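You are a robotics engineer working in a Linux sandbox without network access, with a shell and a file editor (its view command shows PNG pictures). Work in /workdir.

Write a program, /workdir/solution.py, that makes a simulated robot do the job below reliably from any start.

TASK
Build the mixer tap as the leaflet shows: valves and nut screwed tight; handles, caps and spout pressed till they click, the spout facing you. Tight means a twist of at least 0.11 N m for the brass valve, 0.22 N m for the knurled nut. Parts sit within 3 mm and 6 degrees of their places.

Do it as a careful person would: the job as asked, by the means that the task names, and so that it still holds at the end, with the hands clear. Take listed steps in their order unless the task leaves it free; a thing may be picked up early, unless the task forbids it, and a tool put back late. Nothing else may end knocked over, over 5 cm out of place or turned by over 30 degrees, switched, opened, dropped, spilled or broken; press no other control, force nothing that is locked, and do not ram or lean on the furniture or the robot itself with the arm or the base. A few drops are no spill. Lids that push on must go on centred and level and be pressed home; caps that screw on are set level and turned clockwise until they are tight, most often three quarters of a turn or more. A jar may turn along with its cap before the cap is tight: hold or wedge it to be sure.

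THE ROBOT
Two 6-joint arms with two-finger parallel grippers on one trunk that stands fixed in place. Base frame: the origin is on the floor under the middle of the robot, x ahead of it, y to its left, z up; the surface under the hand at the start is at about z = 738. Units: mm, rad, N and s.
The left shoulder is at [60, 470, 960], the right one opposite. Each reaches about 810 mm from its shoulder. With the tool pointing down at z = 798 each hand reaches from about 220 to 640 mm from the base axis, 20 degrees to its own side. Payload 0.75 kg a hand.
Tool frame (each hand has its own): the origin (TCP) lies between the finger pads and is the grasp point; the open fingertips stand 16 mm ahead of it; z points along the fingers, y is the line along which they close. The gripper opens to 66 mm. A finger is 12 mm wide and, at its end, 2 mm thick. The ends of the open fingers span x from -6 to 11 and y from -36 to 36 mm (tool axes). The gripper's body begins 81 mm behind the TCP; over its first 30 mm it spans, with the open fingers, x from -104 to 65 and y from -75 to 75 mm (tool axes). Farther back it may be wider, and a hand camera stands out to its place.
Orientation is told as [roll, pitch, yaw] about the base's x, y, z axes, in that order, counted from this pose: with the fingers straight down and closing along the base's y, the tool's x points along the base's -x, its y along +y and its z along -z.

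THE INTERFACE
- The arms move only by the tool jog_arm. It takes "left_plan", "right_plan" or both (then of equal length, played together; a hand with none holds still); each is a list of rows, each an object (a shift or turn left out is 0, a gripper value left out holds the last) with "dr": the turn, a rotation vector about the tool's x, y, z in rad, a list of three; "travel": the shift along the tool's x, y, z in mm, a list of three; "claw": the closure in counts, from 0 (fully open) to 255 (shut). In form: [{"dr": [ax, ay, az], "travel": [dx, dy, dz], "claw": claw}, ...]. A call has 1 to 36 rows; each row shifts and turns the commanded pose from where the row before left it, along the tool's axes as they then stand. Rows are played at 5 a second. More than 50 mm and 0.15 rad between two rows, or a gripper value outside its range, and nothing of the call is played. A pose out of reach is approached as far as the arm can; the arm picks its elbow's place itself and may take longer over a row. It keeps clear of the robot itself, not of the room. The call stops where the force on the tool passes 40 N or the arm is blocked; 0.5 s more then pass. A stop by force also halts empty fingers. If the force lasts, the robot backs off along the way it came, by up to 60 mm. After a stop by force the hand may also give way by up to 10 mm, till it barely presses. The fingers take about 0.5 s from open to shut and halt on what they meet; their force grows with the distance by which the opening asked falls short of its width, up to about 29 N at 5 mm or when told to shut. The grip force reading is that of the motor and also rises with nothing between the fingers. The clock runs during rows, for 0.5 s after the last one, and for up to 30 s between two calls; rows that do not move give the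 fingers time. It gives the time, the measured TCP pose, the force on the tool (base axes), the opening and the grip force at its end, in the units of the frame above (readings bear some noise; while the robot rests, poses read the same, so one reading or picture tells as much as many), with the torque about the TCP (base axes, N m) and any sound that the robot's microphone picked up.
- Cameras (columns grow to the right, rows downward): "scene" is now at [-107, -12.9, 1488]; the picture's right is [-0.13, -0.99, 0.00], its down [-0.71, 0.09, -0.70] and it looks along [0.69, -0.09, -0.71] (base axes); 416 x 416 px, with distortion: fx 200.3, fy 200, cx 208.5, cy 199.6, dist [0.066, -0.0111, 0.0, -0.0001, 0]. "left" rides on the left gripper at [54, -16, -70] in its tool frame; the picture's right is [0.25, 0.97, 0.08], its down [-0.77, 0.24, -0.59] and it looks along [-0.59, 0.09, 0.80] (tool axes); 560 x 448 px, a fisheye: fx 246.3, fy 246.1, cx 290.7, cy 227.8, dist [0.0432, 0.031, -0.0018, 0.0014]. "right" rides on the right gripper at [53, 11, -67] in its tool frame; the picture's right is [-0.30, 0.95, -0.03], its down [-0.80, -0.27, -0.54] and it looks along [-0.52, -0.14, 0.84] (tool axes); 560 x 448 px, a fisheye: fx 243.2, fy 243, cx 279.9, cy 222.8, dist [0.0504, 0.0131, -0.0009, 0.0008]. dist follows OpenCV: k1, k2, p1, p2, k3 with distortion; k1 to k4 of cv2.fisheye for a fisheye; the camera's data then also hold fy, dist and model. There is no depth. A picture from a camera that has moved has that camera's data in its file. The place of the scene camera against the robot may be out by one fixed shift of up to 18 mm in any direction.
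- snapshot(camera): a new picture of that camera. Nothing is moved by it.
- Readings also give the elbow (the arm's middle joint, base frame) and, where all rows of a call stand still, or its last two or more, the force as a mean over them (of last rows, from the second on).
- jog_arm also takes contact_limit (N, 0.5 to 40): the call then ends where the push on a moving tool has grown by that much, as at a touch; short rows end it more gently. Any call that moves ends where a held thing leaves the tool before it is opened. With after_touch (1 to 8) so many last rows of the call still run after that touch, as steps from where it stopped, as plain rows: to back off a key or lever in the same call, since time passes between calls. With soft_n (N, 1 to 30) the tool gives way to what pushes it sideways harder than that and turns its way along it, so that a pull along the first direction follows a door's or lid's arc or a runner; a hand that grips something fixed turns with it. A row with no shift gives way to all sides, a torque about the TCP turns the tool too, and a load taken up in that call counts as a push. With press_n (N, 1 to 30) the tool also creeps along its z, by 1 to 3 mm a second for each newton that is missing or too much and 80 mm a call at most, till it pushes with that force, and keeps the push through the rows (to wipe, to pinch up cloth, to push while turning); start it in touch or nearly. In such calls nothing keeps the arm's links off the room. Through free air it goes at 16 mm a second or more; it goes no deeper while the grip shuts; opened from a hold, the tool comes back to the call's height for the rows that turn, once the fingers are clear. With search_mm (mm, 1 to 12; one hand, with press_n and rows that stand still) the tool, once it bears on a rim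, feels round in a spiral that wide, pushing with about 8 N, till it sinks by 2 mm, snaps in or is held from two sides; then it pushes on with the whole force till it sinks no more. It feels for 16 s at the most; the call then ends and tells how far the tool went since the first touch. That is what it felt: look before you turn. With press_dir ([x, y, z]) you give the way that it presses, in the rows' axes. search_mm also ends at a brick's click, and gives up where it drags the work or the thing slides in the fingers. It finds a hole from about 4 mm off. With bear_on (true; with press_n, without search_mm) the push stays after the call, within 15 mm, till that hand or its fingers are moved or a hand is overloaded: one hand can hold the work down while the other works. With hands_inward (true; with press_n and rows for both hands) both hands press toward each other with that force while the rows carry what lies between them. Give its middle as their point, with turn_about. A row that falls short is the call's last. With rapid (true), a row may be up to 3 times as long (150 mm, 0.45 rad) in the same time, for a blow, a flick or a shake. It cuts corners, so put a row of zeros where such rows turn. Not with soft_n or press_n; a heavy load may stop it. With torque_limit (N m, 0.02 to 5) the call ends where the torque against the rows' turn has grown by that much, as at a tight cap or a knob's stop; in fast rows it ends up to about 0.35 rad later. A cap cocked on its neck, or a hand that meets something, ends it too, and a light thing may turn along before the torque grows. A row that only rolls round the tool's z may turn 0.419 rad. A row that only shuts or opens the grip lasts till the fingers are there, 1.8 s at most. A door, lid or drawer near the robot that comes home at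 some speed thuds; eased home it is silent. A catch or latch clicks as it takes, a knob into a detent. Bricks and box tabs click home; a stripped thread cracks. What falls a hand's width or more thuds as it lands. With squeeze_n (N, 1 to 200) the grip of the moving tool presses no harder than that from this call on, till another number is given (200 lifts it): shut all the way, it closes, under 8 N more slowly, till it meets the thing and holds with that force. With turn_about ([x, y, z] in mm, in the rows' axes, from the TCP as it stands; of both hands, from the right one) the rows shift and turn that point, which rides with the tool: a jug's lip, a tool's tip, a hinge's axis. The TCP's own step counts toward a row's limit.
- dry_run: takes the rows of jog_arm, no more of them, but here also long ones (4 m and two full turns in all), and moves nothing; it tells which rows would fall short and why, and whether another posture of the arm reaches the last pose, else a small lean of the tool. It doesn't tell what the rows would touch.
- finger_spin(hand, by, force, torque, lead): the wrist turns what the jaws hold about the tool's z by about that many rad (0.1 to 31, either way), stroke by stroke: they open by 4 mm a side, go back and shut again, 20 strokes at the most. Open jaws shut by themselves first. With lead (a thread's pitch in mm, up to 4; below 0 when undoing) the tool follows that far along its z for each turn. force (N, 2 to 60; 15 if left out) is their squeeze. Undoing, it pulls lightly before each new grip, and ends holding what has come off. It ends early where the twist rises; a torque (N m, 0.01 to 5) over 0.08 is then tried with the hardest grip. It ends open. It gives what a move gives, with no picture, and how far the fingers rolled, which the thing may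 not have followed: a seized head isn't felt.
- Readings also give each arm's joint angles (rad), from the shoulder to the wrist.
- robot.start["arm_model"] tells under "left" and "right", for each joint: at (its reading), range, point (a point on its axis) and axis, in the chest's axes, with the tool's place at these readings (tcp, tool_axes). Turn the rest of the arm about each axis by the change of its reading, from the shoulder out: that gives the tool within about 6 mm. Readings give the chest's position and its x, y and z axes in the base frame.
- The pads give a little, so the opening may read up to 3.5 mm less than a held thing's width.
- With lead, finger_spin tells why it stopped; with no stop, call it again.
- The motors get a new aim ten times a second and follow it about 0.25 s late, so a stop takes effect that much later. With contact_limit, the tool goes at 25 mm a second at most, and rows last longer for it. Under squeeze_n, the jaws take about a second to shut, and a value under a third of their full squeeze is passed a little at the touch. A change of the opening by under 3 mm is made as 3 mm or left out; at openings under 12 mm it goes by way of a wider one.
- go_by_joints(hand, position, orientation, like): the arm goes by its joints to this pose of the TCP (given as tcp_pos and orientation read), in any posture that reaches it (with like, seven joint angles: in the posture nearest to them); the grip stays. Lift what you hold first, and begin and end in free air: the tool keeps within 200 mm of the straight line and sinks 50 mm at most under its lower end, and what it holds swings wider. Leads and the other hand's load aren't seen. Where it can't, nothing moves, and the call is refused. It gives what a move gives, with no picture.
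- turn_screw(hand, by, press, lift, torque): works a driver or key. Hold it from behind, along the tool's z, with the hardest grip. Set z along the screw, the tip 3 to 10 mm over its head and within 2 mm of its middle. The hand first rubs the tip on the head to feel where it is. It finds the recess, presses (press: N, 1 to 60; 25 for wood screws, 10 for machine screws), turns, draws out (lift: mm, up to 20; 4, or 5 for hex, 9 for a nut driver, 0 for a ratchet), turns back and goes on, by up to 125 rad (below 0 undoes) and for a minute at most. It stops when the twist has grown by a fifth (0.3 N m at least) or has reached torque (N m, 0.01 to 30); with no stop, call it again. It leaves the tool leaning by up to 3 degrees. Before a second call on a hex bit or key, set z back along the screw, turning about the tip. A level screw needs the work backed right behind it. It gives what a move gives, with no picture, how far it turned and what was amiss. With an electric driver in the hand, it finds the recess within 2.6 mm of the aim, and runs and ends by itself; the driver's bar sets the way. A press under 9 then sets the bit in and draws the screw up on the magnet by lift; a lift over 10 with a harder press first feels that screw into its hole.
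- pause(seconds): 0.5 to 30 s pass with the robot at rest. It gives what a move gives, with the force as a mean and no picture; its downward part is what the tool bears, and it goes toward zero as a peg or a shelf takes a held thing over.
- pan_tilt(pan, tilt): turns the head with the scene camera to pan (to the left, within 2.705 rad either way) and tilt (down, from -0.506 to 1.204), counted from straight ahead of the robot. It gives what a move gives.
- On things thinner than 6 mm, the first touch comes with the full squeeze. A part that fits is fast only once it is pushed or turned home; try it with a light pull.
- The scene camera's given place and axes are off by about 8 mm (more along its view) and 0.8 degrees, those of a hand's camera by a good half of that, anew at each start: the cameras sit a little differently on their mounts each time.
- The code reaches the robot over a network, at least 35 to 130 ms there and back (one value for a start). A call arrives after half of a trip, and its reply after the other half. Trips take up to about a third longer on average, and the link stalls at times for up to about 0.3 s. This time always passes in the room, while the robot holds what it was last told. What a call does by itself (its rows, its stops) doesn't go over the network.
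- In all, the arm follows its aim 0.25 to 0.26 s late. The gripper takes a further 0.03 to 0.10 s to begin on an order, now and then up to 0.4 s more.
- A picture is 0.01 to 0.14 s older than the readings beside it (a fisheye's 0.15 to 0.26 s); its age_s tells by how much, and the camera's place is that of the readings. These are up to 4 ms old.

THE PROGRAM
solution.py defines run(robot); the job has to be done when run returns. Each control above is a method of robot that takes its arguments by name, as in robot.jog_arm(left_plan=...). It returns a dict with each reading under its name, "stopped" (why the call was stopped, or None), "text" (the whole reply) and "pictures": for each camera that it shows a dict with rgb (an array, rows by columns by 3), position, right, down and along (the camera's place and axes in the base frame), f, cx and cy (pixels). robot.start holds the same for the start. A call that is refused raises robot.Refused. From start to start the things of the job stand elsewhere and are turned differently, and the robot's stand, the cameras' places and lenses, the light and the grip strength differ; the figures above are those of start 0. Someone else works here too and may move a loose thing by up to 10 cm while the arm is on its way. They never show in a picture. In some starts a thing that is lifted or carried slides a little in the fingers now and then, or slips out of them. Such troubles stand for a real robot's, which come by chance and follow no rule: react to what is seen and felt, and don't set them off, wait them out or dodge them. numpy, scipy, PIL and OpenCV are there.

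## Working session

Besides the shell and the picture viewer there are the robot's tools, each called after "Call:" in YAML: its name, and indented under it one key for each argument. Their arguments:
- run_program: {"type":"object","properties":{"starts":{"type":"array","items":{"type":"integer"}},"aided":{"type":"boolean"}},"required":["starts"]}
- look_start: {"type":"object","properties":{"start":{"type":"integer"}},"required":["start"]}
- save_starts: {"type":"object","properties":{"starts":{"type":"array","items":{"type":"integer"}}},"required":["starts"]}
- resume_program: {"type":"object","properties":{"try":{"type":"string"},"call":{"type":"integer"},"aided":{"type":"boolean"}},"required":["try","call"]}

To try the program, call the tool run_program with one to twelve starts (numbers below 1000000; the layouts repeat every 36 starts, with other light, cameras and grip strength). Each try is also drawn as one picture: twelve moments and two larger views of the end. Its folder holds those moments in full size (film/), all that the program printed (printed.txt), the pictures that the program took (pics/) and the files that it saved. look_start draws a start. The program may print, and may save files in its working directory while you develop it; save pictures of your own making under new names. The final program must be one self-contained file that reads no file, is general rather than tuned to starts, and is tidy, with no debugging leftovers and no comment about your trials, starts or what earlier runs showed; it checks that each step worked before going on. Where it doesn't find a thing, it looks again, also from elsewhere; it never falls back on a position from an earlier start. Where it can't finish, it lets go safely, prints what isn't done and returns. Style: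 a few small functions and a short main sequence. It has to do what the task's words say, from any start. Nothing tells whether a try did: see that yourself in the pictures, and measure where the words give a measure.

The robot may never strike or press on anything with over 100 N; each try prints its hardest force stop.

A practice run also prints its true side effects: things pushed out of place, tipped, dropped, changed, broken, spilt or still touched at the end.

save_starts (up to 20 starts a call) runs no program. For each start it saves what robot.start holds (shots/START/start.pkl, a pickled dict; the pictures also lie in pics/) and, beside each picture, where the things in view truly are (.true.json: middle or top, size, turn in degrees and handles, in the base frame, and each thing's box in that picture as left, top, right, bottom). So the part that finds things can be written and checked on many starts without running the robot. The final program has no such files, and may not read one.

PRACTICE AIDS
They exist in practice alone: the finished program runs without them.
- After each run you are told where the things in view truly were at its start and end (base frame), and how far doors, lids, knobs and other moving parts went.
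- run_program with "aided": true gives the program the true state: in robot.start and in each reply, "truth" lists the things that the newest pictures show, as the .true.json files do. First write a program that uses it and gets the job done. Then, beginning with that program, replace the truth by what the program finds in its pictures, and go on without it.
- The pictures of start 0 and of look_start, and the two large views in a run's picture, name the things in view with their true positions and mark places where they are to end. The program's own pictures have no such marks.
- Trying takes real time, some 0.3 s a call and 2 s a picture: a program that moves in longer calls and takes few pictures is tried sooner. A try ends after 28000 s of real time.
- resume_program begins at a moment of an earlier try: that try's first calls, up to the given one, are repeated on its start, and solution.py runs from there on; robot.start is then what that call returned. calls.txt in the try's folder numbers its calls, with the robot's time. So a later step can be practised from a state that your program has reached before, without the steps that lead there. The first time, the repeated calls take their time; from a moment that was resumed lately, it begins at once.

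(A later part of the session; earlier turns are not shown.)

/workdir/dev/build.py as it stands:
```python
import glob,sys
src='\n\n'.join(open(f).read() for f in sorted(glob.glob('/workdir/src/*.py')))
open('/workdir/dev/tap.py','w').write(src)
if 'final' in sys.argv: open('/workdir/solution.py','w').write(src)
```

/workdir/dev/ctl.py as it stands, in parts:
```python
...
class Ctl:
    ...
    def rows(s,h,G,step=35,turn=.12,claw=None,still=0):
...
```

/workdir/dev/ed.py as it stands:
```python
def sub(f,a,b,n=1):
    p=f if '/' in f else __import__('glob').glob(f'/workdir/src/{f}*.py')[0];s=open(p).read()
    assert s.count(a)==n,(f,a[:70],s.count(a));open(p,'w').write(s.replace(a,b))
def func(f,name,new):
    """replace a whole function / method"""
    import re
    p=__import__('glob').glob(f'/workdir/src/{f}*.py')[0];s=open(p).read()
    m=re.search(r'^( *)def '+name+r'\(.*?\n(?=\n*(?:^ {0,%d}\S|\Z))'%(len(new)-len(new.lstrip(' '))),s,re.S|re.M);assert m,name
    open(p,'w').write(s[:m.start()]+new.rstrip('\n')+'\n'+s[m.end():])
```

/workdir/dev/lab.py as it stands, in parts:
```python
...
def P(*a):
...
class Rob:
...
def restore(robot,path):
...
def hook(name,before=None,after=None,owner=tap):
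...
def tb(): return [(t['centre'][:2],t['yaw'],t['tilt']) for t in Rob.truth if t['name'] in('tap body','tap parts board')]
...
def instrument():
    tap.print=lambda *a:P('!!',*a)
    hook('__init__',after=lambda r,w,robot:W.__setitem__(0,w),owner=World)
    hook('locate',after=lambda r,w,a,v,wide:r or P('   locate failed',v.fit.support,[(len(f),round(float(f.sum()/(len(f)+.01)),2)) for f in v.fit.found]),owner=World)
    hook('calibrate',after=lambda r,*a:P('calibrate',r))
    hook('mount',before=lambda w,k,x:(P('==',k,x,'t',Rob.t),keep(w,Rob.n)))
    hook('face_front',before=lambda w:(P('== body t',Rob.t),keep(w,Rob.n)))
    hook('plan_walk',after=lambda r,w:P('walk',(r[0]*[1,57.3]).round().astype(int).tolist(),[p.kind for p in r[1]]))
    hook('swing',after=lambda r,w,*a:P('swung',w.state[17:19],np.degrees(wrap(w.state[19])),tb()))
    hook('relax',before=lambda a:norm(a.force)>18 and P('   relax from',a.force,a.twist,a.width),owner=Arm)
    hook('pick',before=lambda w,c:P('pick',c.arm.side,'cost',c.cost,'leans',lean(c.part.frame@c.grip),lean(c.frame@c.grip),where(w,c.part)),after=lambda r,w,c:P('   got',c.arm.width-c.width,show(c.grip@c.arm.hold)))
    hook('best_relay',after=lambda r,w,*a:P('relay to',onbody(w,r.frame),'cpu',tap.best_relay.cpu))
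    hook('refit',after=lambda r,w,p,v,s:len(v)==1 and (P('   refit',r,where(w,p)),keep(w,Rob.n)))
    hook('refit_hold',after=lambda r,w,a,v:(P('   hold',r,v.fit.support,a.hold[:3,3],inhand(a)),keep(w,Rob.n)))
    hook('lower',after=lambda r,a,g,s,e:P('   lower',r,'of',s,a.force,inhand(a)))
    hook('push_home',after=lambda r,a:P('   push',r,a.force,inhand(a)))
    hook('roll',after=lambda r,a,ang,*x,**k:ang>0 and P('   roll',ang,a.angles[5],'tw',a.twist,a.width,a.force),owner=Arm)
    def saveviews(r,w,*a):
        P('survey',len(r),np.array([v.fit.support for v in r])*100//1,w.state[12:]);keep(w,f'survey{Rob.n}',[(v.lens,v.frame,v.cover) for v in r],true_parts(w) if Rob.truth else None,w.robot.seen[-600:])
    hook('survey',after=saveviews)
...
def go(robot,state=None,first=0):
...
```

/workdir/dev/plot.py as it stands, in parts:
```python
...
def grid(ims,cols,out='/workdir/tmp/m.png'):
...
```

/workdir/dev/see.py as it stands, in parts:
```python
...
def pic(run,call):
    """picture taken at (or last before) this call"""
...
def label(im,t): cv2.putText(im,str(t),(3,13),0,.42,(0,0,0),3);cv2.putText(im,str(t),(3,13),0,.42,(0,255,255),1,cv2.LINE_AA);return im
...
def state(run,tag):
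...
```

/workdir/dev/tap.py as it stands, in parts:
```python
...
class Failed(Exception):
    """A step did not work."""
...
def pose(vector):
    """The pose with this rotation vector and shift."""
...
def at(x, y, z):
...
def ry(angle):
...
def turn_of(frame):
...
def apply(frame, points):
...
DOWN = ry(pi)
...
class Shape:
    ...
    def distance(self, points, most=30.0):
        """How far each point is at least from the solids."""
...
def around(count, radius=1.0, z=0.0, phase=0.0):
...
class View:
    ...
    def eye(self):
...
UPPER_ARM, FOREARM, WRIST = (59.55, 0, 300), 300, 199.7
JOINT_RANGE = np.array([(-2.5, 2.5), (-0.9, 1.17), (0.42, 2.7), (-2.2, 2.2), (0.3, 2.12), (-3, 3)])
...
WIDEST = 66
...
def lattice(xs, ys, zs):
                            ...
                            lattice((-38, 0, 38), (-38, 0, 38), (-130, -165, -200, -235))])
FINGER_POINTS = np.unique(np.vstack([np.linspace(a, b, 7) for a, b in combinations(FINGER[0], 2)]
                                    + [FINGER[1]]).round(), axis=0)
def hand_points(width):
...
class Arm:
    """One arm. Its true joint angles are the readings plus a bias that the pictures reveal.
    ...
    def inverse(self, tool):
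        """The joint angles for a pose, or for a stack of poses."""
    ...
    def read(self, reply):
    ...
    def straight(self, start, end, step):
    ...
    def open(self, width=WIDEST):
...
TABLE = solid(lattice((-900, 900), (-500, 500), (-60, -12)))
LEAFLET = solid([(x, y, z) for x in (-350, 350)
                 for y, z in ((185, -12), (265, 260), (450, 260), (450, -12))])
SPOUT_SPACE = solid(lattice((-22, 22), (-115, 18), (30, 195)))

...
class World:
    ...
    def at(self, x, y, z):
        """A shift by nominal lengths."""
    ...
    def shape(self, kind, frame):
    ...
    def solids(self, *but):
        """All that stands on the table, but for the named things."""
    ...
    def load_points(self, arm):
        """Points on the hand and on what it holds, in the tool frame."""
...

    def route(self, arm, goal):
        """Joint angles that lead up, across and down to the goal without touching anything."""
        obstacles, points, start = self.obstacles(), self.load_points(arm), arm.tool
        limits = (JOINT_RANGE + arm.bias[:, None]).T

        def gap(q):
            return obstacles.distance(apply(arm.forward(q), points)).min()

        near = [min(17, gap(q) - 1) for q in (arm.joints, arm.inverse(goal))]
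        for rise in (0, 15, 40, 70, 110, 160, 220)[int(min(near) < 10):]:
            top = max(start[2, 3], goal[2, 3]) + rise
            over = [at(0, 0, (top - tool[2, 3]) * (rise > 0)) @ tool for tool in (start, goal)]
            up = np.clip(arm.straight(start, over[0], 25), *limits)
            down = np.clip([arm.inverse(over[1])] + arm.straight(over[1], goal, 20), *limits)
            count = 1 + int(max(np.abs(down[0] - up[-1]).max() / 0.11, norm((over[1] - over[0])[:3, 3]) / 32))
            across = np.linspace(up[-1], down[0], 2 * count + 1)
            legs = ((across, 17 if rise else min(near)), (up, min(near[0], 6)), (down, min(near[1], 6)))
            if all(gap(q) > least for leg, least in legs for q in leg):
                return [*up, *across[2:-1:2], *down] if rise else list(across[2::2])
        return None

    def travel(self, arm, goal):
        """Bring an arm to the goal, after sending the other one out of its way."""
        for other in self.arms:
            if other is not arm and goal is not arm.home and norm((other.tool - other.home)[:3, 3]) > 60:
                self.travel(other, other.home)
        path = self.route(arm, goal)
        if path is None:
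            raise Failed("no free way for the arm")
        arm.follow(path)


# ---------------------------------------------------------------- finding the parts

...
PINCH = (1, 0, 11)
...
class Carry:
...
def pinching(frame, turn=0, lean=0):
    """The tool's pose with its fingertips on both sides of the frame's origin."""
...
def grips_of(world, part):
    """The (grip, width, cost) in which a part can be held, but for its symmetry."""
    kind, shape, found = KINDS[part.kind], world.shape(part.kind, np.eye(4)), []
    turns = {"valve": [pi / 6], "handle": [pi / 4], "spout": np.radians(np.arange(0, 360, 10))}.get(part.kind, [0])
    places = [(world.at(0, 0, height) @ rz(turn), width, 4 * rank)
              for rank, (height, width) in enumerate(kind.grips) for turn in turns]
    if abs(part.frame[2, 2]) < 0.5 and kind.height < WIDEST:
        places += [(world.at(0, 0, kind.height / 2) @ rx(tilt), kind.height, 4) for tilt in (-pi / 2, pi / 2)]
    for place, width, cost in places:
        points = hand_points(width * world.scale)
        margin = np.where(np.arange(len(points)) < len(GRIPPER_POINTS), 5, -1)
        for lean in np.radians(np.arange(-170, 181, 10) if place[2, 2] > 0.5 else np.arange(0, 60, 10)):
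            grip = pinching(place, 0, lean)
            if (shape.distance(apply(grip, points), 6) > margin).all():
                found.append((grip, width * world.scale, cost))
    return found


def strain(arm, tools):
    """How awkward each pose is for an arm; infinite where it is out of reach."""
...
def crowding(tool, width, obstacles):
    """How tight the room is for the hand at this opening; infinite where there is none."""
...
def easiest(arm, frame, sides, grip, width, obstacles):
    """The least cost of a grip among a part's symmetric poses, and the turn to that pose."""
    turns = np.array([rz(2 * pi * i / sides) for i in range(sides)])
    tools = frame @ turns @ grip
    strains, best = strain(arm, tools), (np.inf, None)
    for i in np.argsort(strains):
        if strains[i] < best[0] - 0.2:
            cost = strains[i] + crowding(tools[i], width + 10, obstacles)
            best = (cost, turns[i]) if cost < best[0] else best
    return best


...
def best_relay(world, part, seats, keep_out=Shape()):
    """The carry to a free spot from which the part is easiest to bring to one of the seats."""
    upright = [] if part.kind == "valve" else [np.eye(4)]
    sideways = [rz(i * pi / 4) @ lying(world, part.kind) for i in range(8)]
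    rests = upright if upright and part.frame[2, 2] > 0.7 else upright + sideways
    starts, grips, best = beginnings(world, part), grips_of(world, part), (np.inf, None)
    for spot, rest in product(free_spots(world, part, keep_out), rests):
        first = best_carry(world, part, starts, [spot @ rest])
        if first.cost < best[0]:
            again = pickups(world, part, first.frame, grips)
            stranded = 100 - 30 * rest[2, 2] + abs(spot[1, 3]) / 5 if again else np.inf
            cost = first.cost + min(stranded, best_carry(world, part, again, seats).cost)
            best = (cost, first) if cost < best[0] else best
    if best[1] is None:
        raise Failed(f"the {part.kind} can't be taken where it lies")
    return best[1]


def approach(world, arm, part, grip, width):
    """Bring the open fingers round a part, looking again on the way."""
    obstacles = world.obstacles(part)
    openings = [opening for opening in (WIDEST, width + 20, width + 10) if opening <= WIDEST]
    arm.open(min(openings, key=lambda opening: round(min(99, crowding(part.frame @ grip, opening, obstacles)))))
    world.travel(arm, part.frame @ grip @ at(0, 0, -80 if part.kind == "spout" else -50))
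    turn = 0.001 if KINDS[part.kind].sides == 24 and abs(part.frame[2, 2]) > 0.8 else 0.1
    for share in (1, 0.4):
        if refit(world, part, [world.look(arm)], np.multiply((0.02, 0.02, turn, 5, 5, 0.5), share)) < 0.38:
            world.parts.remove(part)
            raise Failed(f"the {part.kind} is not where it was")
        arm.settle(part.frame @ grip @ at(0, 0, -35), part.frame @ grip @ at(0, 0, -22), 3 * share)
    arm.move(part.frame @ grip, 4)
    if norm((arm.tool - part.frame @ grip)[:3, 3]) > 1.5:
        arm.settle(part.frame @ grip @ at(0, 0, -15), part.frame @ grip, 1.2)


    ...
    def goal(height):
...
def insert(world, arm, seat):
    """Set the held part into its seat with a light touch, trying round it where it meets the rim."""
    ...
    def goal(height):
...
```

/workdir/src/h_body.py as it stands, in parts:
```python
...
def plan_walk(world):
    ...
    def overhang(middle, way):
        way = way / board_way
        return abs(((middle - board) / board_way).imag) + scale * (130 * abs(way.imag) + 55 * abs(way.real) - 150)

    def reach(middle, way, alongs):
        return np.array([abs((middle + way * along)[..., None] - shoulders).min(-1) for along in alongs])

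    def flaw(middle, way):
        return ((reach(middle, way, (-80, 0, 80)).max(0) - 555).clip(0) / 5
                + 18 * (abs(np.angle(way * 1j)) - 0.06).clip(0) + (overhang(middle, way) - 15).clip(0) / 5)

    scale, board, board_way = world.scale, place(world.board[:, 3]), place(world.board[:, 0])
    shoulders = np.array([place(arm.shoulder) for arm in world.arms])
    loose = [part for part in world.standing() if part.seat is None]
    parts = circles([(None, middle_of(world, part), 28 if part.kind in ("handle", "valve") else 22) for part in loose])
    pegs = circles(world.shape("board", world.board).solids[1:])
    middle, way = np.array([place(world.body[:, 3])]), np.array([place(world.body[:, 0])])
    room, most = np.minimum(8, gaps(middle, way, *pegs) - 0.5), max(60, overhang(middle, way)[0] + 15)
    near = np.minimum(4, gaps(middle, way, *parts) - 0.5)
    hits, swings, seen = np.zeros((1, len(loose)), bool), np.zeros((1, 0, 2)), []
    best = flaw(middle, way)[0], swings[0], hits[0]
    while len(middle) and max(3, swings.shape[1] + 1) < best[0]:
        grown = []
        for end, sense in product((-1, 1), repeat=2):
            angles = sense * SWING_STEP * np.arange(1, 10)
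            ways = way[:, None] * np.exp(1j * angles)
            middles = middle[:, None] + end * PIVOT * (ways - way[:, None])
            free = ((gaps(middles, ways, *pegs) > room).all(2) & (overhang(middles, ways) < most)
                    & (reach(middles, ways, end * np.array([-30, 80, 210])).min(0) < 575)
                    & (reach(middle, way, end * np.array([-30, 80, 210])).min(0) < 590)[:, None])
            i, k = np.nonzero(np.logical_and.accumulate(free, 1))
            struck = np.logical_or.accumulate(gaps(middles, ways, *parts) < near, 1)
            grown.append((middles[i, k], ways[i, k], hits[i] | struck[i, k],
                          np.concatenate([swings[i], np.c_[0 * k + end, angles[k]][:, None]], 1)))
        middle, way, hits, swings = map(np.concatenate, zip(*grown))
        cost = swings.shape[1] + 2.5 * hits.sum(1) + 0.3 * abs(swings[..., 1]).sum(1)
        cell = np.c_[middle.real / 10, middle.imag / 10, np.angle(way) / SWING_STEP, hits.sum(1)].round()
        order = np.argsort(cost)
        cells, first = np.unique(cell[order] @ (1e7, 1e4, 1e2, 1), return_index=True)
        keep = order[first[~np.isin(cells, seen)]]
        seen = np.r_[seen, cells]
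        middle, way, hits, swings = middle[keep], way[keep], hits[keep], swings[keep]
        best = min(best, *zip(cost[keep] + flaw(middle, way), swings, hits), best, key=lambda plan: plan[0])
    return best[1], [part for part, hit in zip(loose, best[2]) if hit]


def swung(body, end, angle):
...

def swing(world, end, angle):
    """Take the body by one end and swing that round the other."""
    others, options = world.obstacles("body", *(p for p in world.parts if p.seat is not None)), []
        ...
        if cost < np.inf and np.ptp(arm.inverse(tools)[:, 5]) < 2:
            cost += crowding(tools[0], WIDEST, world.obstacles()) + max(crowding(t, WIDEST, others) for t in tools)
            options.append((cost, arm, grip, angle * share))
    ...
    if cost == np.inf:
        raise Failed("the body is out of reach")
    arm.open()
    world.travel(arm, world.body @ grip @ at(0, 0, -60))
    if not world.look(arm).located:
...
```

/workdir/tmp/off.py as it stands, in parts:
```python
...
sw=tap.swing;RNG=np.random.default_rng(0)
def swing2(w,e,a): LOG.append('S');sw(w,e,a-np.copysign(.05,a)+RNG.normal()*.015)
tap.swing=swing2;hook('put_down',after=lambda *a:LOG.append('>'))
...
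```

```bash
cd /workdir && export OMP_NUM_THREADS=1 OPENBLAS_NUM_THREADS=1 && cat > tmp/e.py <<'E'
import sys;sys.path.insert(0,'dev')
from ed import *
sub('d','''FINGER_POINTS =''','''FOREARM_POINTS = lattice([28], (-28, 0, 28), range(75, 301, 25))
FINGER_POINTS =''')
func('d','forward','''    def elbow(self, q):
        return pose([0, 0, q[0], *self.shoulder]) @ ry(q[1]) @ pose([0, q[2], 0, *UPPER_ARM])

    def forward(self, q):
        return self.elbow(q) @ pose([0, 0, q[3], 0, 0, FOREARM]) @ ry(q[4]) @ pose([0, 0, q[5], 0, 0, WRIST])

    def hull(self, q, points):
        """Where these points of the tool frame and the forearm's underside are."""
        return np.vstack([apply(self.forward(q), points), apply(self.elbow(q), FOREARM_POINTS)])
''')
sub('e','(-350, 350)','(-300, 300)')
sub('e','lattice((-22, 22), (-115, 18), (30, 195))','lattice((-16, 16), (-110, 12), (95, 190))')
func('e','route','''    def route(self, arm, goal):
        """Joint angles that lead up, across and down to the goal without touching anything."""
        obstacles, points, start = self.obstacles(), self.load_points(arm), arm.tool
        limits = (JOINT_RANGE + arm.bias[:, None]).T

        def gap(q):
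            return obstacles.distance(arm.hull(q, points)).min()

        def climb(tool, top):
            least = min(6, gap(arm.inverse(tool)) - 1)
            for step in np.vstack([(0, 0, 0), around(8, 35, 8), around(8, 80, 8)]):
                beside = at(*step) @ tool
                path = [arm.inverse(tool)] + arm.straight(tool, beside, 12) * bool(step.any())
                path = np.clip(path + arm.straight(beside, at(0, 0, top - beside[2, 3]) @ beside, 20), *limits)
                if all(gap(q) > least for q in path):
                    return list(path)
            return None

        def across(first, last, least):
            way = (arm.forward(last) - arm.forward(first))[:3, 3]
            path = np.linspace(first, last, 3 + 2 * int(max(np.abs(last - first).max() / 0.11, norm(way) / 32)))
            return list(path[2::2]) if all(gap(q) > least for q in path) else None

        ends = arm.joints, np.clip(arm.inverse(goal), *limits)
        near = min(17, *(gap(q) - 1 for q in ends))
        path = near >= 10 and across(*ends, near)
        for rise in (15, 40, 70, 110, 160, 220):
            if not path:
                up, down = (climb(tool, max(start[2, 3], goal[2, 3]) + rise) for tool in (start, goal))
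                over = up and down and across(up[-1], down[-1], 17)
                path = over and up[1:] + over[:-1] + down[::-1]
        return path
''')
func('g','crowding','''def crowding(arm, tool, width, obstacles):
    """How tight the room is for the hand to come, open this wide, and lift; infinite where there is none."""
    points = hand_points(width)
    margin = np.r_[(-points[:, 2] / 14).clip(0, 6), np.full(len(FOREARM_POINTS), 8)]
    for place in (tool, tool @ at(0, 0, -45), at(0, 0, 35) @ tool, at(0, 0, 5) @ tool):
        room = (obstacles.distance(arm.hull(arm.inverse(place), points), 14) - margin).min()
        if room < 0:
            return np.inf
    return max(0, 5 - room) ** 2 / 4
''')
sub('g','crowding(tools[i]','crowding(arm, tools[i]')
sub('g','crowding(part.frame @ grip,','crowding(arm, part.frame @ grip,')
sub('g','''    if abs(part.frame[2, 2]) < 0.5 and''','''    if part.kind == "handle":
        places.append((world.at(0, 0, 17), 56, 5))
    elif abs(part.frame[2, 2]) < 0.5 and''')
sub('g','''    upright = [] if part.kind == "valve" else [np.eye(4)]''','''    upright = [] if part.kind in ("valve", "spout") else [np.eye(4)]''')
sub('h','''        return abs(((middle - board) / board_way).imag) + scale * (130 * abs(way.imag) + 55 * abs(way.real) - 150)''','''        back = ((middle - board) / board_way).imag
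        return np.maximum(-back, back + 35) + scale * (130 * abs(way.imag) + 55 * abs(way.real) - 150)''')
sub('h','''    def reach(middle, way, alongs):
        return np.array([abs((middle + way * along)[..., None] - shoulders).min(-1) for along in alongs])
''','''    def reach(middle, way, *alongs):
        return np.max([abs((middle + way * along)[..., None] - shoulders).min(-1) for along in alongs], 0)
''')
sub('h','reach(middle, way, (-80, 0, 80)).max(0)','reach(middle, way, -80, 0, 80)')
sub('h','''                    & (reach(middles, ways, end * np.array([-30, 80, 210])).min(0) < 575)
                    & (reach(middle, way, end * np.array([-30, 80, 210])).min(0) < 590)[:, None])
''','''                    & (far < 700))
''')
sub('h','''            free = (''','''            far = np.maximum(reach(middles, ways, 80 * end), reach(middle, way, 80 * end)[:, None])
            free = (''')
sub('h','''ways[i, k], hits[i] | struck[i, k],
''','''ways[i, k], hits[i] | struck[i, k],
                          effort[i] + 1 + abs(angles[k]) * (0.3 + (far[i, k] - 580).clip(0) / 40),
''')
sub('h','''        middle, way, hits, swings = map(np.concatenate, zip(*grown))
        cost = swings.shape[1] + 2.5 * hits.sum(1) + 0.3 * abs(swings[..., 1]).sum(1)
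''','''        middle, way, hits, effort, swings = map(np.concatenate, zip(*grown))
        cost = effort + 2.5 * hits.sum(1)
''')
sub('h','middle, way, hits, swings = middle[keep], way[keep], hits[keep], swings[keep]','middle, way, hits, effort, swings = (column[keep] for column in (middle, way, hits, effort, swings))')
sub('h','hits, swings, seen = np.zeros((1, len(loose)), bool), np.zeros((1, 0, 2)), []','hits, effort, swings, seen = np.zeros((1, len(loose)), bool), np.zeros(1), np.zeros((1, 0, 2)), []')
s=open('src/h_body.py').read();a=s.index('def swing(');b=s.index('    arm.open()\n    world.travel')
s=s[:a]+'''def body_grip(world, end, angle):
    """The arm and its grip, on the deck or on the valve's boss, for a swing; or for a part of it."""
    holds = [(36, 0, 0), (36, pi, 0)] + [(59, i * pi / 12, 3 + abs(np.sin(i * pi / 12))) for i in range(24)]
    grips, extra = zip(*((pinching(world.at(80 * end, 0, height), turn, lean), cost)
                         for (height, turn, cost), lean in product(holds, np.radians(np.arange(-50, 51, 10)))))
    others, best = world.obstacles("body", *(part for part in world.parts if part.seat is not None)), [np.inf]
    for share, arm in product((1, 0.5), world.arms):
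        tools = np.array([swung(world.body, end, a) @ grips for a in np.linspace(0, angle * share, 4)])
        costs = strain(arm, tools).max(0) + extra + 20 * (1 - share)
        for i in np.argsort(costs):
            if costs[i] < best[0] and np.ptp(arm.inverse(tools[:, i])[:, 5]) < 2:
                cost = costs[i] + max(crowding(arm, tool, WIDEST, others) for tool in tools[:, i])
                if cost < best[0] and crowding(arm, at(0, 0, 2) @ tools[0, i], WIDEST, world.solids()) < np.inf:
                    best = [cost, arm, grips[i], angle * share]
    if best[0] == np.inf:
        raise Failed("the body is out of reach")
    return best[1:]


def swing(world, end, angle):
    """Take the body by one end and swing that round the other."""
    arm, grip, angle = body_grip(world, end, angle)
'''+s[b:]
open('src/h_body.py','w').write(s)
sub('dev/lab.py',"    hook('swing',","    hook('body_grip',after=lambda r,w,e,a:P('   grip',r[0].side,'h',apply(r[1],PINCH)[2],'turn',np.degrees(np.arctan2(-r[1][0,1],r[1][1,1])),'lean',lean(r[1]),'from',np.degrees(w.state[19]),'by',np.degrees(r[2]),'to',swung(w.body,e,r[2])[:2,3]))\n    hook('swing',")
sub('tmp/off.py',"def swing2(w,e,a): LOG.append('S');","hook('body_grip',after=lambda r,*a:LOG.append('SB'[int(apply(r[1],PINCH)[2]>45)]+str(lean(r[1]))))\ndef swing2(w,e,a): ")
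E
python tmp/e.py && python dev/build.py && cat > solution.py <<'E'
import sys;sys.path.insert(0,'/workdir/dev')
import lab
lab.tap.look_round=lab.truth_look
def run(robot): lab.go(robot)
E
timeout 570 python tmp/off.py 4 5 8 9 14 15 17 21 27 29 30 32 33 | sed -E 's/ (ri|ca)[LR][0-9\/]*//g'
```

```text
4 S0 S10 yaw-84 vaL > vaL50/40 vaR > vaR50/40 coL20/20 coR20/20 buL40/40 nuL40/40 haR20/20 haL40/40 > haR20/20 spR3/0 67s
5 vaL > S10 S0 yaw-90 vaL50/40 vaR > vaR50/40 coL20/20 coR10/10 buL20/20 nuL20/20 haL haR40/40 spR3/0 54s
8 S20 S0 yaw-92 vaR40/50 vaR41/20 > vaR40/50 coL10/10 coR20/20 buL30/30 nuL30/30 haR haR spR3/0 22s
9 S20 S30 S20 B40 S0 S10 yaw-82 vaR50/40 vaR13/10 > vaR40/50 coL10/10 coL30/30 buL20/20 nuL2/20 haL haR spR13/10 36s
14 S20 B40 S10 S30 S0 yaw-84 vaR40/50 vaL10/10 > vaL50/40 coL coL20/20 buL nuL10/10 haL10/10 haR spR23/20 28s
15 yaw-94 vaL40/50 vaR20/20 > vaR40/50 coL coL30/30 buL nuL10/10 haL haL spL51/50 15s
17 haL > B20 S10 S10 B20 B20 yaw-95 vaL30/60 vaR10/10 > vaR40/50 coL10/20 coR30/30 buL nuL haL haL10/10 spR29/30 23s
21 coR10/10 > S0 B30 S0 S20 S0 yaw-94 vaL40/50 vaR20/20 > vaR40/50 coL20/20 coR10/10 buL10/10 nuL10/10 haL10/10 haR10/10 spR29/30 19s
27 coR > S0 S20 yaw-96 FAIL(valve  where it lies @[ 45. 198.] d641 @[-110.  156.] d666) vaR20/20 > vaR40/50 coL10/10 coR buL20/20 nuL20/20 haL7/10 haR spR3/0 17s
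29 S0 yaw-95 vaL > vaL50/40 vaR40/20 > vaR40/50 coR20/20 coL40/40 buL10/10 nuL10/10 haL haR20/20 spR13/10 26s
30 vaL > vaR > S0 nuR > S0 S30 S0 S30 S0 yaw-93 vaL50/40 vaR40/50 coL20/20 coL50/50 buL30/30 nuR haL20/20 haR10/10 spR3/0 37s
32 vaR20/20 > coL10/10 > S30 S10 S30 S30 B30 yaw-88 vaR40/50 vaR40/50 coL coR10/10 buL20/20 nuL20/20 haL haR40/40 spR13/10 32s
33 coL10/10 > S10 S10 S30 S30 S0 S0 S30 S0 yaw-88 vaL10/10 > vaL50/40 vaR40/40 > vaL40/40 > vaL50/40 coL coL buL nuL10/10 haL haR20/20 spR41/40 40s
```

Call:
run_program:
  starts: [23,14]
  aided: true

```text
start 23: the program ran to its end; ended at 922 s after 389 calls; force stops 0; side effects: none; picture: runs/021_start23/film.png
truly, at the start (base frame, mm): tap body middle [402.0, -37.0, 790.0], turned -86.0 degrees; trim ring middle [298.0, 130.0, 761.0], turned -86.0 degrees; valve cover middle [522.0, -63.0, 762.0], turned 170.0 degrees; trim ring middle [326.0, -237.0, 761.0], turned -86.0 degrees; valve cover middle [313.0, -125.0, 762.0], turned 117.0 degrees; nylon bush middle [487.0, 227.0, 762.0], turned -33.0 degrees; brass valve middle [312.0, 42.0, 759.0], turned -167.0 degrees; cross handle middle [385.0, 366.0, 749.0], turned -40.0 degrees; red cap middle [293.0, 207.0, 763.0], turned -42.0 degrees; brass valve middle [510.0, -112.0, 759.0], turned 102.0 degrees; cross handle middle [540.0, -279.0, 761.0], turned 61.0 degrees; blue cap middle [331.0, -315.0, 763.0], turned 166.0 degrees; knurled nut middle [290.0, 335.0, 756.0], turned 112.0 degrees; curved spout middle [399.0, -383.0, 839.0], turned -86.0 degrees; tap parts board middle [404.0, -47.0, 757.0], turned -86.0 degrees
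truly, at the end (base frame, mm): tap body middle [402.0, -37.0, 790.0], turned -86.0 degrees; trim ring middle [396.0, 39.0, 802.0], turned -85.0 degrees; valve cover middle [522.0, -63.0, 762.0], turned 170.0 degrees; trim ring middle [408.0, -114.0, 802.0], turned -71.0 degrees; valve cover middle [313.0, -125.0, 762.0], turned 117.0 degrees; nylon bush middle [487.0, 227.0, 762.0], turned -33.0 degrees; brass valve middle [286.0, 52.0, 759.0], turned -90.0 degrees; cross handle middle [385.0, 366.0, 749.0], turned -40.0 degrees; red cap middle [293.0, 207.0, 763.0], turned -42.0 degrees; brass valve middle [510.0, -112.0, 759.0], turned 102.0 degrees; cross handle middle [540.0, -279.0, 761.0], turned 61.0 degrees; blue cap middle [331.0, -315.0, 763.0], turned 166.0 degrees; knurled nut middle [290.0, 335.0, 756.0], turned 112.0 degrees; curved spout middle [399.0, -383.0, 839.0], turned -86.0 degrees

start 14: the program ran to its end; ended at 180 s after 112 calls; force stops 0; side effects: none; picture: runs/021_start14/film.png
truly, at the start (base frame, mm): tap body middle [498.0, 9.0, 793.0], turned 6.0 degrees; trim ring middle [363.0, 208.0, 764.0], turned -90.0 degrees; valve cover middle [456.0, 381.0, 766.0], turned 172.0 degrees; trim ring middle [363.0, -155.0, 764.0], turned -90.0 degrees; valve cover middle [569.0, 367.0, 766.0], turned 52.0 degrees; nylon bush middle [424.0, 295.0, 766.0], turned -40.0 degrees; brass valve middle [588.0, 159.0, 763.0], turned 85.0 degrees; cross handle middle [568.0, 210.0, 764.0], turned -122.0 degrees; red cap middle [363.0, 285.0, 766.0], turned -90.0 degrees; brass valve middle [421.0, -206.0, 763.0], turned -162.0 degrees; cross handle middle [558.0, -224.0, 764.0], turned -16.0 degrees; blue cap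 middle [363.0, -231.0, 766.0], turned -90.0 degrees; knurled nut middle [319.0, -79.0, 764.0], turned 160.0 degrees; curved spout middle [424.0, -303.0, 842.0], turned -90.0 degrees; tap parts board middle [454.0, 27.0, 761.0], turned -90.0 degrees
truly, at the end (base frame, mm): tap body middle [497.0, 97.0, 793.0], turned -13.0 degrees; trim ring middle [385.0, 240.0, 764.0], turned -92.0 degrees; valve cover middle [486.0, 412.0, 766.0], turned 170.0 degrees; trim ring middle [371.0, -124.0, 763.0], turned -93.0 degrees; valve cover middle [598.0, 393.0, 766.0], turned 50.0 degrees; nylon bush middle [449.0, 326.0, 766.0], turned -42.0 degrees; brass valve middle [608.0, 186.0, 763.0], turned 82.0 degrees; cross handle middle [590.0, 238.0, 764.0], turned -124.0 degrees; brass valve middle [426.0, -173.0, 763.0], turned -164.0 degrees; cross handle middle [561.0, -196.0, 764.0], turned -19.0 degrees; blue cap middle [364.0, -189.0, 766.0], turned -93.0 degrees; knurled nut middle [329.0, -42.0, 764.0], turned 158.0 degrees; curved spout middle [421.0, -266.0, 842.0], turned -90.0 degrees
```

```bash
cd /workdir && head -50 runs/021_start23/out.txt | cut -c1-200; grep '!!' runs/021_start23/out.txt; echo; cut -c1-250 runs/021_start14/out.txt
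```

```text
[8] calibrate 0.94
[16] calibrate 0.89
[17] overview True
[54] survey 18 [72. 67. 72. 65. 66. 75. 62. 66. 72. 73. 69. 77. 74. 70. 72. 67. 69. 79.] [404.3 -50.  749.1  -1.5   1.  403.1 -40.    4.8]
[54] == body t 75.4
[54] walk [] []
[54] == ring -80 t 75.4
[54] pick left cost 0.0 leans 0 0 ring [-179.5  -97.     8.3] y0 t0.0 T[-179.4  -95.     7.2] y0 t0
[58]    refit 0.7 ring [-181.5  -95.7    8.3] y0 t0.6 T[-179.4  -95.     7.2] y0 t0
[60]    refit 0.71 ring [-181.7  -95.6    8.3] y0 t0.6 T[-179.4  -95.     7.2] y0 t0
[64]    got -0.35 [ 1.   0.6  0.4  0.1 -0.1 -0.1]
[66]    hold 0.72 0.68 [-0.5 -0.1 16.8] ring [-76.9  -0.9  98.5] y-1 t0.6 T[-75.6  -0.9  97. ] y-1 t0
[68]    hold 0.69 0.65 [-0.5 -0.1 16.8] ring [-81.7   0.1  66.5] y-1 t0.4 T[-80.7  -0.6  65. ] y0 t0
[75]    lower 0.71 of 10.24 [-4.7  6.5 10. ] ring [-79.8  -0.2  51.1] y-0 t0.1 T[-78.7  -0.7  50.6] y1 t0
[79]    refit 0.68 ring [-79.6  -0.1  52.2] y0 t0.3 T[-78.7  -0.7  50.6] y1 t0
[79] == ring 80 t 122.5
[79] pick right cost 0.0 leans 0 0 ring [200.9 -93.4   8.3] y-0 t0.0 T[200.4 -92.6   7.2] y0 t0
[83]    refit 0.71 ring [202.  -95.7   8.3] y-0 t0.3 T[200.4 -92.6   7.2] y0 t0
[85]    refit 0.7 ring [202.3 -95.8   8.4] y-0 t0.2 T[200.4 -92.6   7.2] y0 t0
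[89]    got -0.35 [-0.1  0.2  0.1  0.   0.2 -0.2]
[91]    hold 0.72 0.71 [ 1.1  0.  17. ] ring [79.4 -0.2 99.5] y15 t0.7 T[79.7  0.6 97. ] y15 t1
[93]    hold 0.69 0.74 [ 1.1  0.  17. ] ring [79.9 -0.5 65.2] y15 t0.2 T[80.6 -0.5 64. ] y15 t0
[98]    lower 0.37 of 10.24 [-6.3 -8.   9.2] ring [79.7 -0.  50.8] y15 t0.2 T[79.7  0.6 50.6] y15 t0
[102]    refit 0.75 ring [79.9  0.1 52. ] y15 t0.4 T[79.7  0.6 50.6] y15 t0
[102] == valve -80 t 165.6
[102] relay to [-98.4 -87.1  11. ] y-4 t90.0 cpu 23.83
[102] pick left cost 0.19 leans 0 0 valve [-61.8 -83.4  10.8] y-81 t90.0 T[-87.8 -86.9   0. ] y-81 t90
[106]    refit 0.42 valve [-62.1 -83.   10.4] y-81 t89.7 T[-87.8 -86.9   0. ] y-81 t90
[108]    refit 0.43 valve [-62.  -83.   10.3] y-81 t89.6 T[-87.8 -86.9   0. ] y-81 t90
[112]    got -1.15 [-0.   0.2  0.1 -0.   0.1 -0. ]
[114]    hold 0.56 0.69 [-18.    0.2  12.5] valve [-99.2 -87.   44.3] y-3 t88.2 T[-100. -113.   34.] y-4 t90
[117]    lower -1.69 of 3 [ 1.5 -3.2 16. ] valve [-98.  -87.5   9.3] y-4 t90.1 T[-100. -113.    0.] y-4 t90
[120] pick right cost 9.32 leans 50 40 valve [-99.1 -87.6  11.1] y-4 t90.0 T[-100. -113.    0.] y-4 t90
[123]    >> jog_arm right hand out of reach, approached as far as the arm can: row 33 (row 33: the arm would meet the robot's body; short by 18.0 mm and 0.07 rad)
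[125]    refit 0.54 valve [-97.8 -86.3  10.9] y-4 t90.2 T[-100. -113.    0.] y-4 t90
[126]    >> jog_arm right hand out of reach, approached as far as the arm can: row 14 (row 14: the arm would meet the robot's body; short by 6.0 mm and 0.017 rad)
[130]    refit 0.58 valve [-97.9 -86.3  10.9] y-4 t90.2 T[-100. -113.    0.] y-4 t90
[135]    >> jog_arm right hand out of reach, approached as far as the arm can: row 24 (row 24: the arm would meet the robot's body; short by 4.0 mm and 0.017 rad)
[140] !! the fingers missed the valve; trying again
[182] survey 18 [75. 69. 75. 68. 65. 76. 63. 67. 72. 75. 72. 76. 76. 71. 73. 67. 69. 73.] [404.8 -50.5 749.8  -1.5   1.  403.7 -39.9   4.8]
[182] == valve -80 t 384.6
[182] pick right cost 9.31 leans 50 40 valve [-97.1 -88.3  10.8] y-3 t90.0 T[-100. -113.    0.] y-4 t90
[185]    >> jog_arm right hand out of reach, approached as far as the arm can: row 8 (row 8: the arm would meet the robot's body; short by 10.0 mm and 0.0 rad)
[186]    refit 0.48 valve [-98.5 -86.8  10. ] y-4 t89.0 T[-100. -113.    0.] y-4 t90
[187]    >> jog_arm right hand out of reach, approached as far as the arm can: row 9 (row 9: the arm would meet the robot's body; short by 4.0 mm and 0.0 rad)
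[191]    refit 0.5 valve [-98.4 -86.8   9.9] y-4 t88.9 T[-100. -113.    0.] y-4 t90
[196]    >> jog_arm right hand out of reach, approached as far as the arm can: row 20 (row 20: the arm would meet the robot's body; short by 4.0 mm and 0.0 rad)
[201] !! the fingers missed the valve; trying again
[244] survey 18 [76. 71. 75. 69. 66. 75. 62. 67. 72. 73. 77. 73. 75. 70. 70. 65. 71. 70.] [404.8 -49.8 749.8  -1.5   1.  403.6 -39.3   4.8]
[244] == valve -80 t 534.5
[140] !! the fingers missed the valve; trying again
[201] !! the fingers missed the valve; trying again
[263] !! the fingers missed the valve; trying again
[324] !! the fingers missed the valve; trying again
[386] !! the fingers missed the valve; trying again
[386] !! Stopped: it failed five times. Not done: valve, valve, cover, cover, bush, nut, handle, handle, cap, cap, spout

[8] calibrate 0.93
[16] calibrate 0.85
[17] overview True
[54] survey 18 [52. 68. 71. 65. 67. 70. 68. 72. 74. 71. 66. 71. 68. 69. 67. 67. 75. 75.] [450.4  27.1 749.7  -1.6   1.  496.1   8.9   0.1]
[54] == body t 75.1
[54] walk [[1, 6], [-1, -34], [1, -46], [1, -17]] []
[54]    grip left h 56.32 turn -45.0 lean 30 from 6.31 by 5.73 to [494.   22.2]
[64]    relax from [ 13.1 -12.5  -8.8] -0.19 25.1
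[69] swung [489.2  25.5] 12.8 [([494.0, 24.0], 12.0, 0), ([453.0, 30.0], -90.0, 0)]
[69] walk [[-1, -29], [1, -29], [-1, -11], [1, -34]] []
[69]    grip left h 34.35 turn -0.0 lean 10 from 12.8 by -28.65 to [491.   92.3]
[81]    locate failed 0.57 [(131, 0.13), (438, 0.71)]
[81] !! the tap is not where it was; trying again
[85] == body t 134.9
[85] walk [[1, -11], [-1, -6], [1, -52]] []
[85]    grip left h 34.34 turn 180.0 lean 30 from -17.26 by -11.46 to [479.5  68.5]
[88]    locate failed 0.54 [(193, 0.12), (409, 0.75)]
[88]    locate failed 0.55 [(193, 0.14), (409, 0.76)]
[88] !! the tap is not where it was; trying again
[92] == body t 149.4
[92] walk [[1, -11], [-1, -6], [1, -52]] []
[92]    grip left h 34.34 turn 180.0 lean 30 from -17.26 by -11.46 to [479.5  68.5]
[95]    locate failed 0.56 [(193, 0.16), (408, 0.76)]
[95]    locate failed 0.56 [(193, 0.17), (408, 0.76)]
[95] !! the tap is not where it was; trying again
[99] == body t 157.5
[99] walk [[1, -11], [-1, -6], [1, -52]] []
[99]    grip left h 34.34 turn 180.0 lean 30 from -17.26 by -11.46 to [479.5  68.5]
[102]    locate failed 0.56 [(190, 0.14), (409, 0.76)]
[102]    locate failed 0.56 [(190, 0.15), (409, 0.76)]
[102] !! the tap is not where it was; trying again
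[106] == body t 165.3
[106] walk [[1, -11], [-1, -6], [1, -52]] []
[106]    grip left h 34.34 turn 180.0 lean 30 from -17.26 by -11.46 to [479.5  68.5]
[109]    locate failed 0.55 [(190, 0.16), (392, 0.75)]
[109]    locate failed 0.56 [(190, 0.18), (392, 0.75)]
[109] !! the tap is not where it was; trying again
[109] !! Stopped: it failed five times. Not done: ring, ring, valve, valve, cover, cover, bush, nut, handle, handle, cap, cap, spout
[112] END t 180.2 cpu 18.49
```

```bash
cd /workdir && sed -n 66,90p runs/021_start14/calls.txt; ls runs/021_start14/pics | tail -32 | tr '\n' ' '; python - <<'E'
import cv2,glob,numpy as np,sys
sys.path.insert(0,'dev')
from see import *
ims=[label(pic('runs/021_start14',c)['rgb'][...,::-1].copy(),c) for c in (57,69,72,81,88,109)]
grid(ims,3)
E
```

```text
66 104.6 s jog_arm
67 107.4 s jog_arm
68 108.2 s go_by_joints
69 108.2 s snapshot
70 111.2 s jog_arm
71 114.0 s jog_arm
72 114.0 s snapshot
73 117.4 s jog_arm
74 119.5 s jog_arm
75 121.2 s jog_arm
76 124.8 s jog_arm
77 125.5 s jog_arm
78 126.5 s jog_arm
79 129.3 s jog_arm
80 130.1 s go_by_joints
81 130.1 s snapshot
82 131.2 s jog_arm
83 132.2 s jog_arm
84 134.2 s jog_arm
85 134.9 s go_by_joints
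86 136.4 s jog_arm
87 144.3 s jog_arm
88 144.4 s snapshot
89 145.7 s jog_arm
90 146.7 s jog_arm
047_right.json 047_right.png 050_right.json 050_right.png 052_right.json 052_right.png 055_right.json 055_right.png 057_right.json 057_right.png 060_right.json 060_right.png 062_right.json 062_right.png 064_right.json 064_right.png 070_left.json 070_left.png 084_left.json 084_left.png 088_left.json 088_left.png 099_left.json 099_left.png 108_left.json 108_left.png 116_left.json 116_left.png 123_left.json 123_left.png 131_left.json 131_left.png 
```

View /workdir/tmp/m.png

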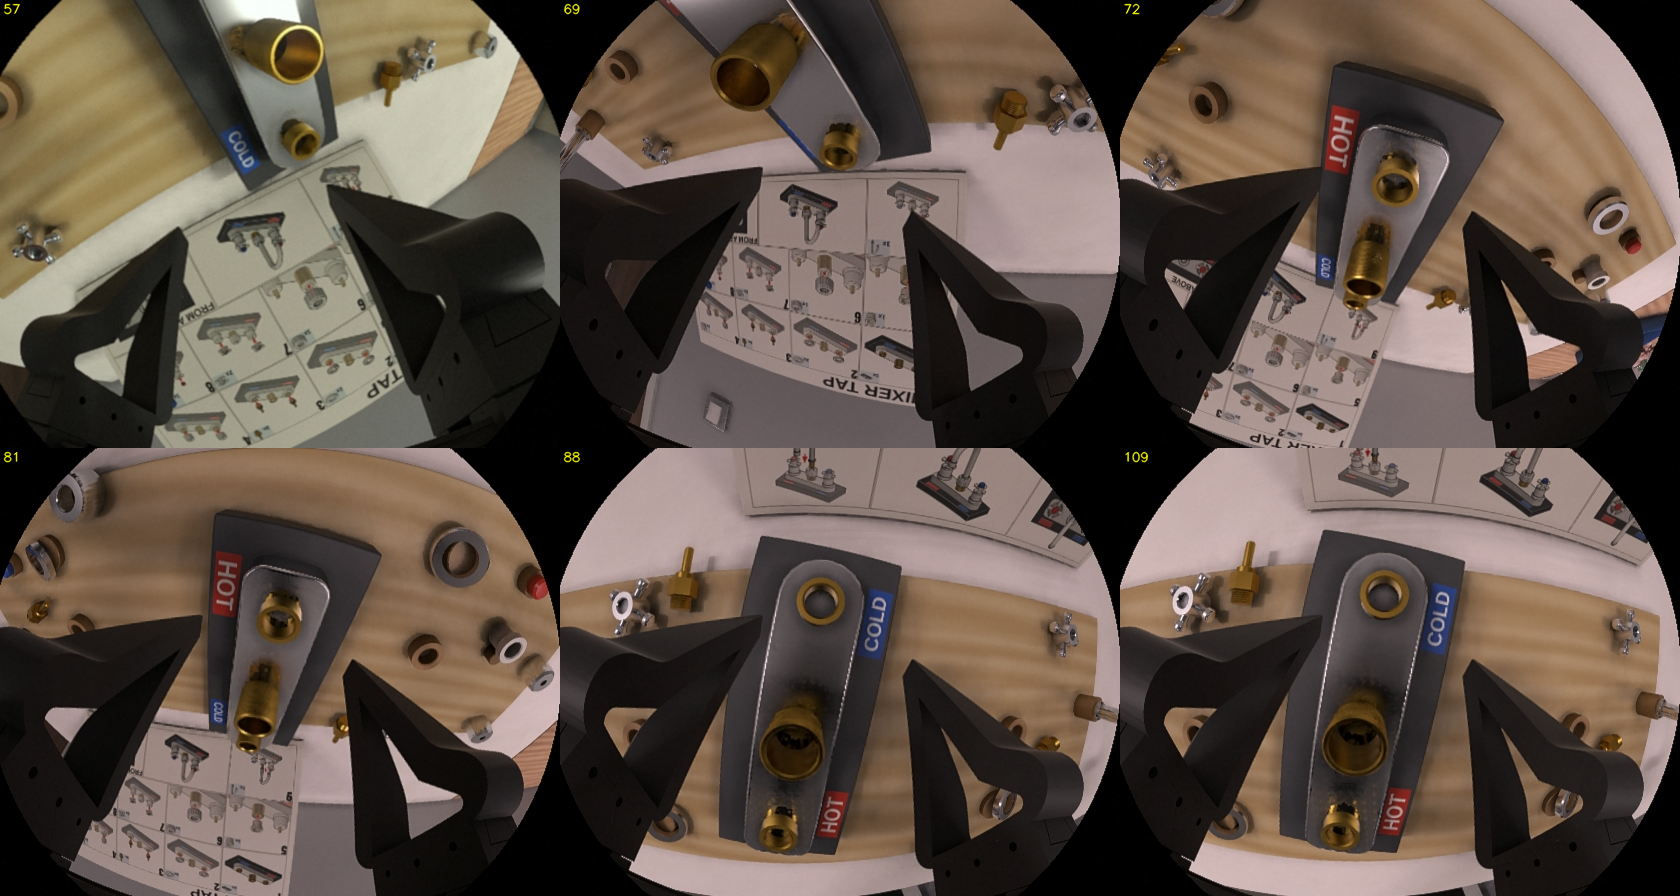

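```bash
cd /workdir && cat > solution.py <<'E'
import sys;sys.path.insert(0,'/workdir/dev')
from lab import *
def run(robot):
    instrument();w=restore(robot,'/workdir/runs/021_start14/state_54.pkl')
    f=Arm.follow
    def follow(a,path,push=None):
        if push!=-5 or len(path)<8: return f(a,path,push)
        for i in range(0,len(path),2):
            f(a,path[i:i+2],push);F=a.force;w.robot.snapshot(camera='scene');P('piece',F,Rob.t,tb(),[t['centre'] for t in Rob.truth if 'cap' in t['name']])
    Arm.follow=follow
    try:
        swing(w,1,.1);swing(w,-1,-.5)
    except Failed as e: P(e)
    a=w.arms[0];w.travel(a,a.home)
    def dry(T):
        S=a.forward(a.aim);M=at(0,0,1000-T[2,3])@T;rows=[]
        for A,B in((S,M),(M,T)): D=inv(A)@B;rows.append({'dr':list(turn_of(D)),'travel':list(D[:3,3])})
        return robot.dry_run(left_plan=rows)['text']
    for y in (0,200,400):
        for x in (120,160,180,200,220,240): P(x,y,dry(at(x,y,770)@DOWN)[:200])
E
```

```text
(no output)
```

Call:
resume_program:
  try: "021_start14"
  call: 54
  aided: true

```text
start 14: the program ran to its end; ended at 141 s after 60 calls; force stops 0; side effects: none; picture: runs/022_start14/film.png
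truly, at the start (base frame, mm): tap body middle [498.0, 9.0, 793.0], turned 6.0 degrees; trim ring middle [363.0, 208.0, 764.0], turned -90.0 degrees; valve cover middle [456.0, 381.0, 766.0], turned 172.0 degrees; trim ring middle [363.0, -155.0, 764.0], turned -90.0 degrees; valve cover middle [569.0, 367.0, 766.0], turned 52.0 degrees; nylon bush middle [424.0, 295.0, 766.0], turned -40.0 degrees; brass valve middle [588.0, 159.0, 763.0], turned 85.0 degrees; cross handle middle [568.0, 210.0, 764.0], turned -122.0 degrees; red cap middle [363.0, 285.0, 766.0], turned -90.0 degrees; brass valve middle [421.0, -206.0, 763.0], turned -162.0 degrees; cross handle middle [558.0, -224.0, 764.0], turned -16.0 degrees; blue cap middle [363.0, -231.0, 766.0], turned -90.0 degrees; knurled nut middle [319.0, -79.0, 764.0], turned 160.0 degrees; curved spout middle [424.0, -303.0, 842.0], turned -90.0 degrees; tap parts board middle [454.0, 27.0, 761.0], turned -90.0 degrees
truly, at the end (base frame, mm): tap body middle [490.0, 90.0, 793.0], turned -16.0 degrees; trim ring middle [373.0, 226.0, 764.0], turned -91.0 degrees; valve cover middle [469.0, 397.0, 766.0], turned 171.0 degrees; trim ring middle [365.0, -137.0, 764.0], turned -91.0 degrees; valve cover middle [582.0, 381.0, 766.0], turned 51.0 degrees; nylon bush middle [434.0, 311.0, 766.0], turned -41.0 degrees; brass valve middle [597.0, 174.0, 763.0], turned 84.0 degrees; cross handle middle [577.0, 226.0, 764.0], turned -123.0 degrees; red cap middle [374.0, 308.0, 766.0], turned -91.0 degrees; brass valve middle [422.0, -188.0, 763.0], turned -163.0 degrees; cross handle middle [558.0, -208.0, 764.0], turned -18.0 degrees; blue cap middle [362.0, -208.0, 766.0], turned -92.0 degrees; knurled nut middle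 [322.0, -59.0, 764.0], turned 159.0 degrees; curved spout middle [421.0, -283.0, 842.0], turned -89.0 degrees
```

```bash
cd /workdir && cut -c1-250 runs/022_start14/out.txt
```

```text
[54]    grip left h 56.32 turn -45.0 lean 30 from 6.31 by 5.73 to [494.   22.2]
[64]    relax from [ 13.1 -14.1  -8.7] -0.03 25.1
[69]    grip left h 34.36 turn -0.0 lean 10 from 12.33 by -28.65 to [492.1  92.6]
[78] piece [  7.2 -13.7  -7.5] 122.1 [([492.0, 27.0], 11.0, 0), ([453.0, 30.0], -90.0, 0)] [[362.0, 287.0, 766.0]]
[80] piece [  7.4 -14.8  -8.2] 123.5 [([487.0, 37.0], 6.0, 0), ([452.0, 32.0], -90.0, 0)] [[361.0, 289.0, 766.0]]
[82] piece [  1.9 -11.6  -8.6] 125.0 [([484.0, 47.0], 1.0, 0), ([451.0, 34.0], -90.0, 0)] [[361.0, 291.0, 766.0]]
[84] piece [  2.2 -13.   -7.6] 126.4 [([482.0, 59.0], -4.0, 0), ([451.0, 36.0], -90.0, 0)] [[361.0, 294.0, 766.0]]
[86] piece [  2.8 -12.5  -7.2] 127.8 [([488.0, 74.0], -9.0, 0), ([457.0, 45.0], -91.0, 0)] [[372.0, 304.0, 766.0]]
[88] piece [ -0.6 -11.7  -5.8] 129.4 [([489.0, 84.0], -13.0, 0), ([458.0, 47.0], -91.0, 0)] [[373.0, 307.0, 766.0]]
[90] piece [-3.6 -8.8 -4.2] 130.7 [([490.0, 90.0], -16.0, 0), ([459.0, 49.0], -91.0, 0)] [[374.0, 308.0, 766.0]]
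[96] 120 0 left hand would fall short: row 2 (row 2: the arm would meet the robot's body; short by 82.0 mm and 0.0 rad; no clear posture reaches the last pose from here)
[96] 160 0 left hand would fall short: row 2 (row 2: the arm would meet the robot's body; short by 82.0 mm and 0.0 rad; no clear posture reaches the last pose from here)
[96] 180 0 left hand would fall short: row 2 (row 2: the arm would meet the robot's body; short by 82.0 mm and 0.0 rad; no clear posture reaches the last pose from here)
[96] 200 0 left hand would fall short: row 2 (row 2: the arm would meet the robot's body; short by 23.0 mm and 0.0 rad; no clear posture reaches the last pose from here; it does with the tool turned by [-0.192, 
[96] 220 0 every row is in reach
[96] 240 0 every row is in reach
[96] 120 200 left hand would fall short: row 2 (row 2: the arm would meet the robot's body; short by 83.0 mm and 0.0 rad; no clear posture reaches the last pose from here)
[96] 160 200 left hand would fall short: row 2 (row 2: the arm would meet the robot's body; short by 84.0 mm and 0.0 rad; no clear posture reaches the last pose from here)
[96] 180 200 left hand would fall short: row 2 (row 2: the arm would meet the robot's body; short by 84.0 mm and 0.0 rad; no clear posture reaches the last pose from here)
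[96] 200 200 left hand would fall short: row 2 (row 2: the arm would meet the robot's body; short by 26.0 mm and 0.0 rad; no clear posture reaches the last pose from here; it does with the tool turned by [-0.192, 
[96] 220 200 every row is in reach
[96] 240 200 every row is in reach
[96] 120 400 left hand would fall short: row 2 (row 2: the arm would meet the robot's body; short by 184.0 mm and 0.0 rad; no clear posture reaches the last pose from here)
[96] 160 400 left hand would fall short: row 2 (row 2: the arm would meet the robot's body; short by 151.0 mm and 0.0 rad; no clear posture reaches the last pose from here)
[96] 180 400 left hand would fall short: row 2 (row 2: the arm would meet the robot's body; short by 98.0 mm and 0.0 rad; no clear posture reaches the last pose from here)
[96] 200 400 left hand would fall short: row 2 (row 2: the arm would meet the robot's body; short by 30.0 mm and 0.0 rad; no clear posture reaches the last pose from here; it does with the tool turned by [0.0, 0.2
[96] 220 400 every row is in reach
[96] 240 400 every row is in reach
```

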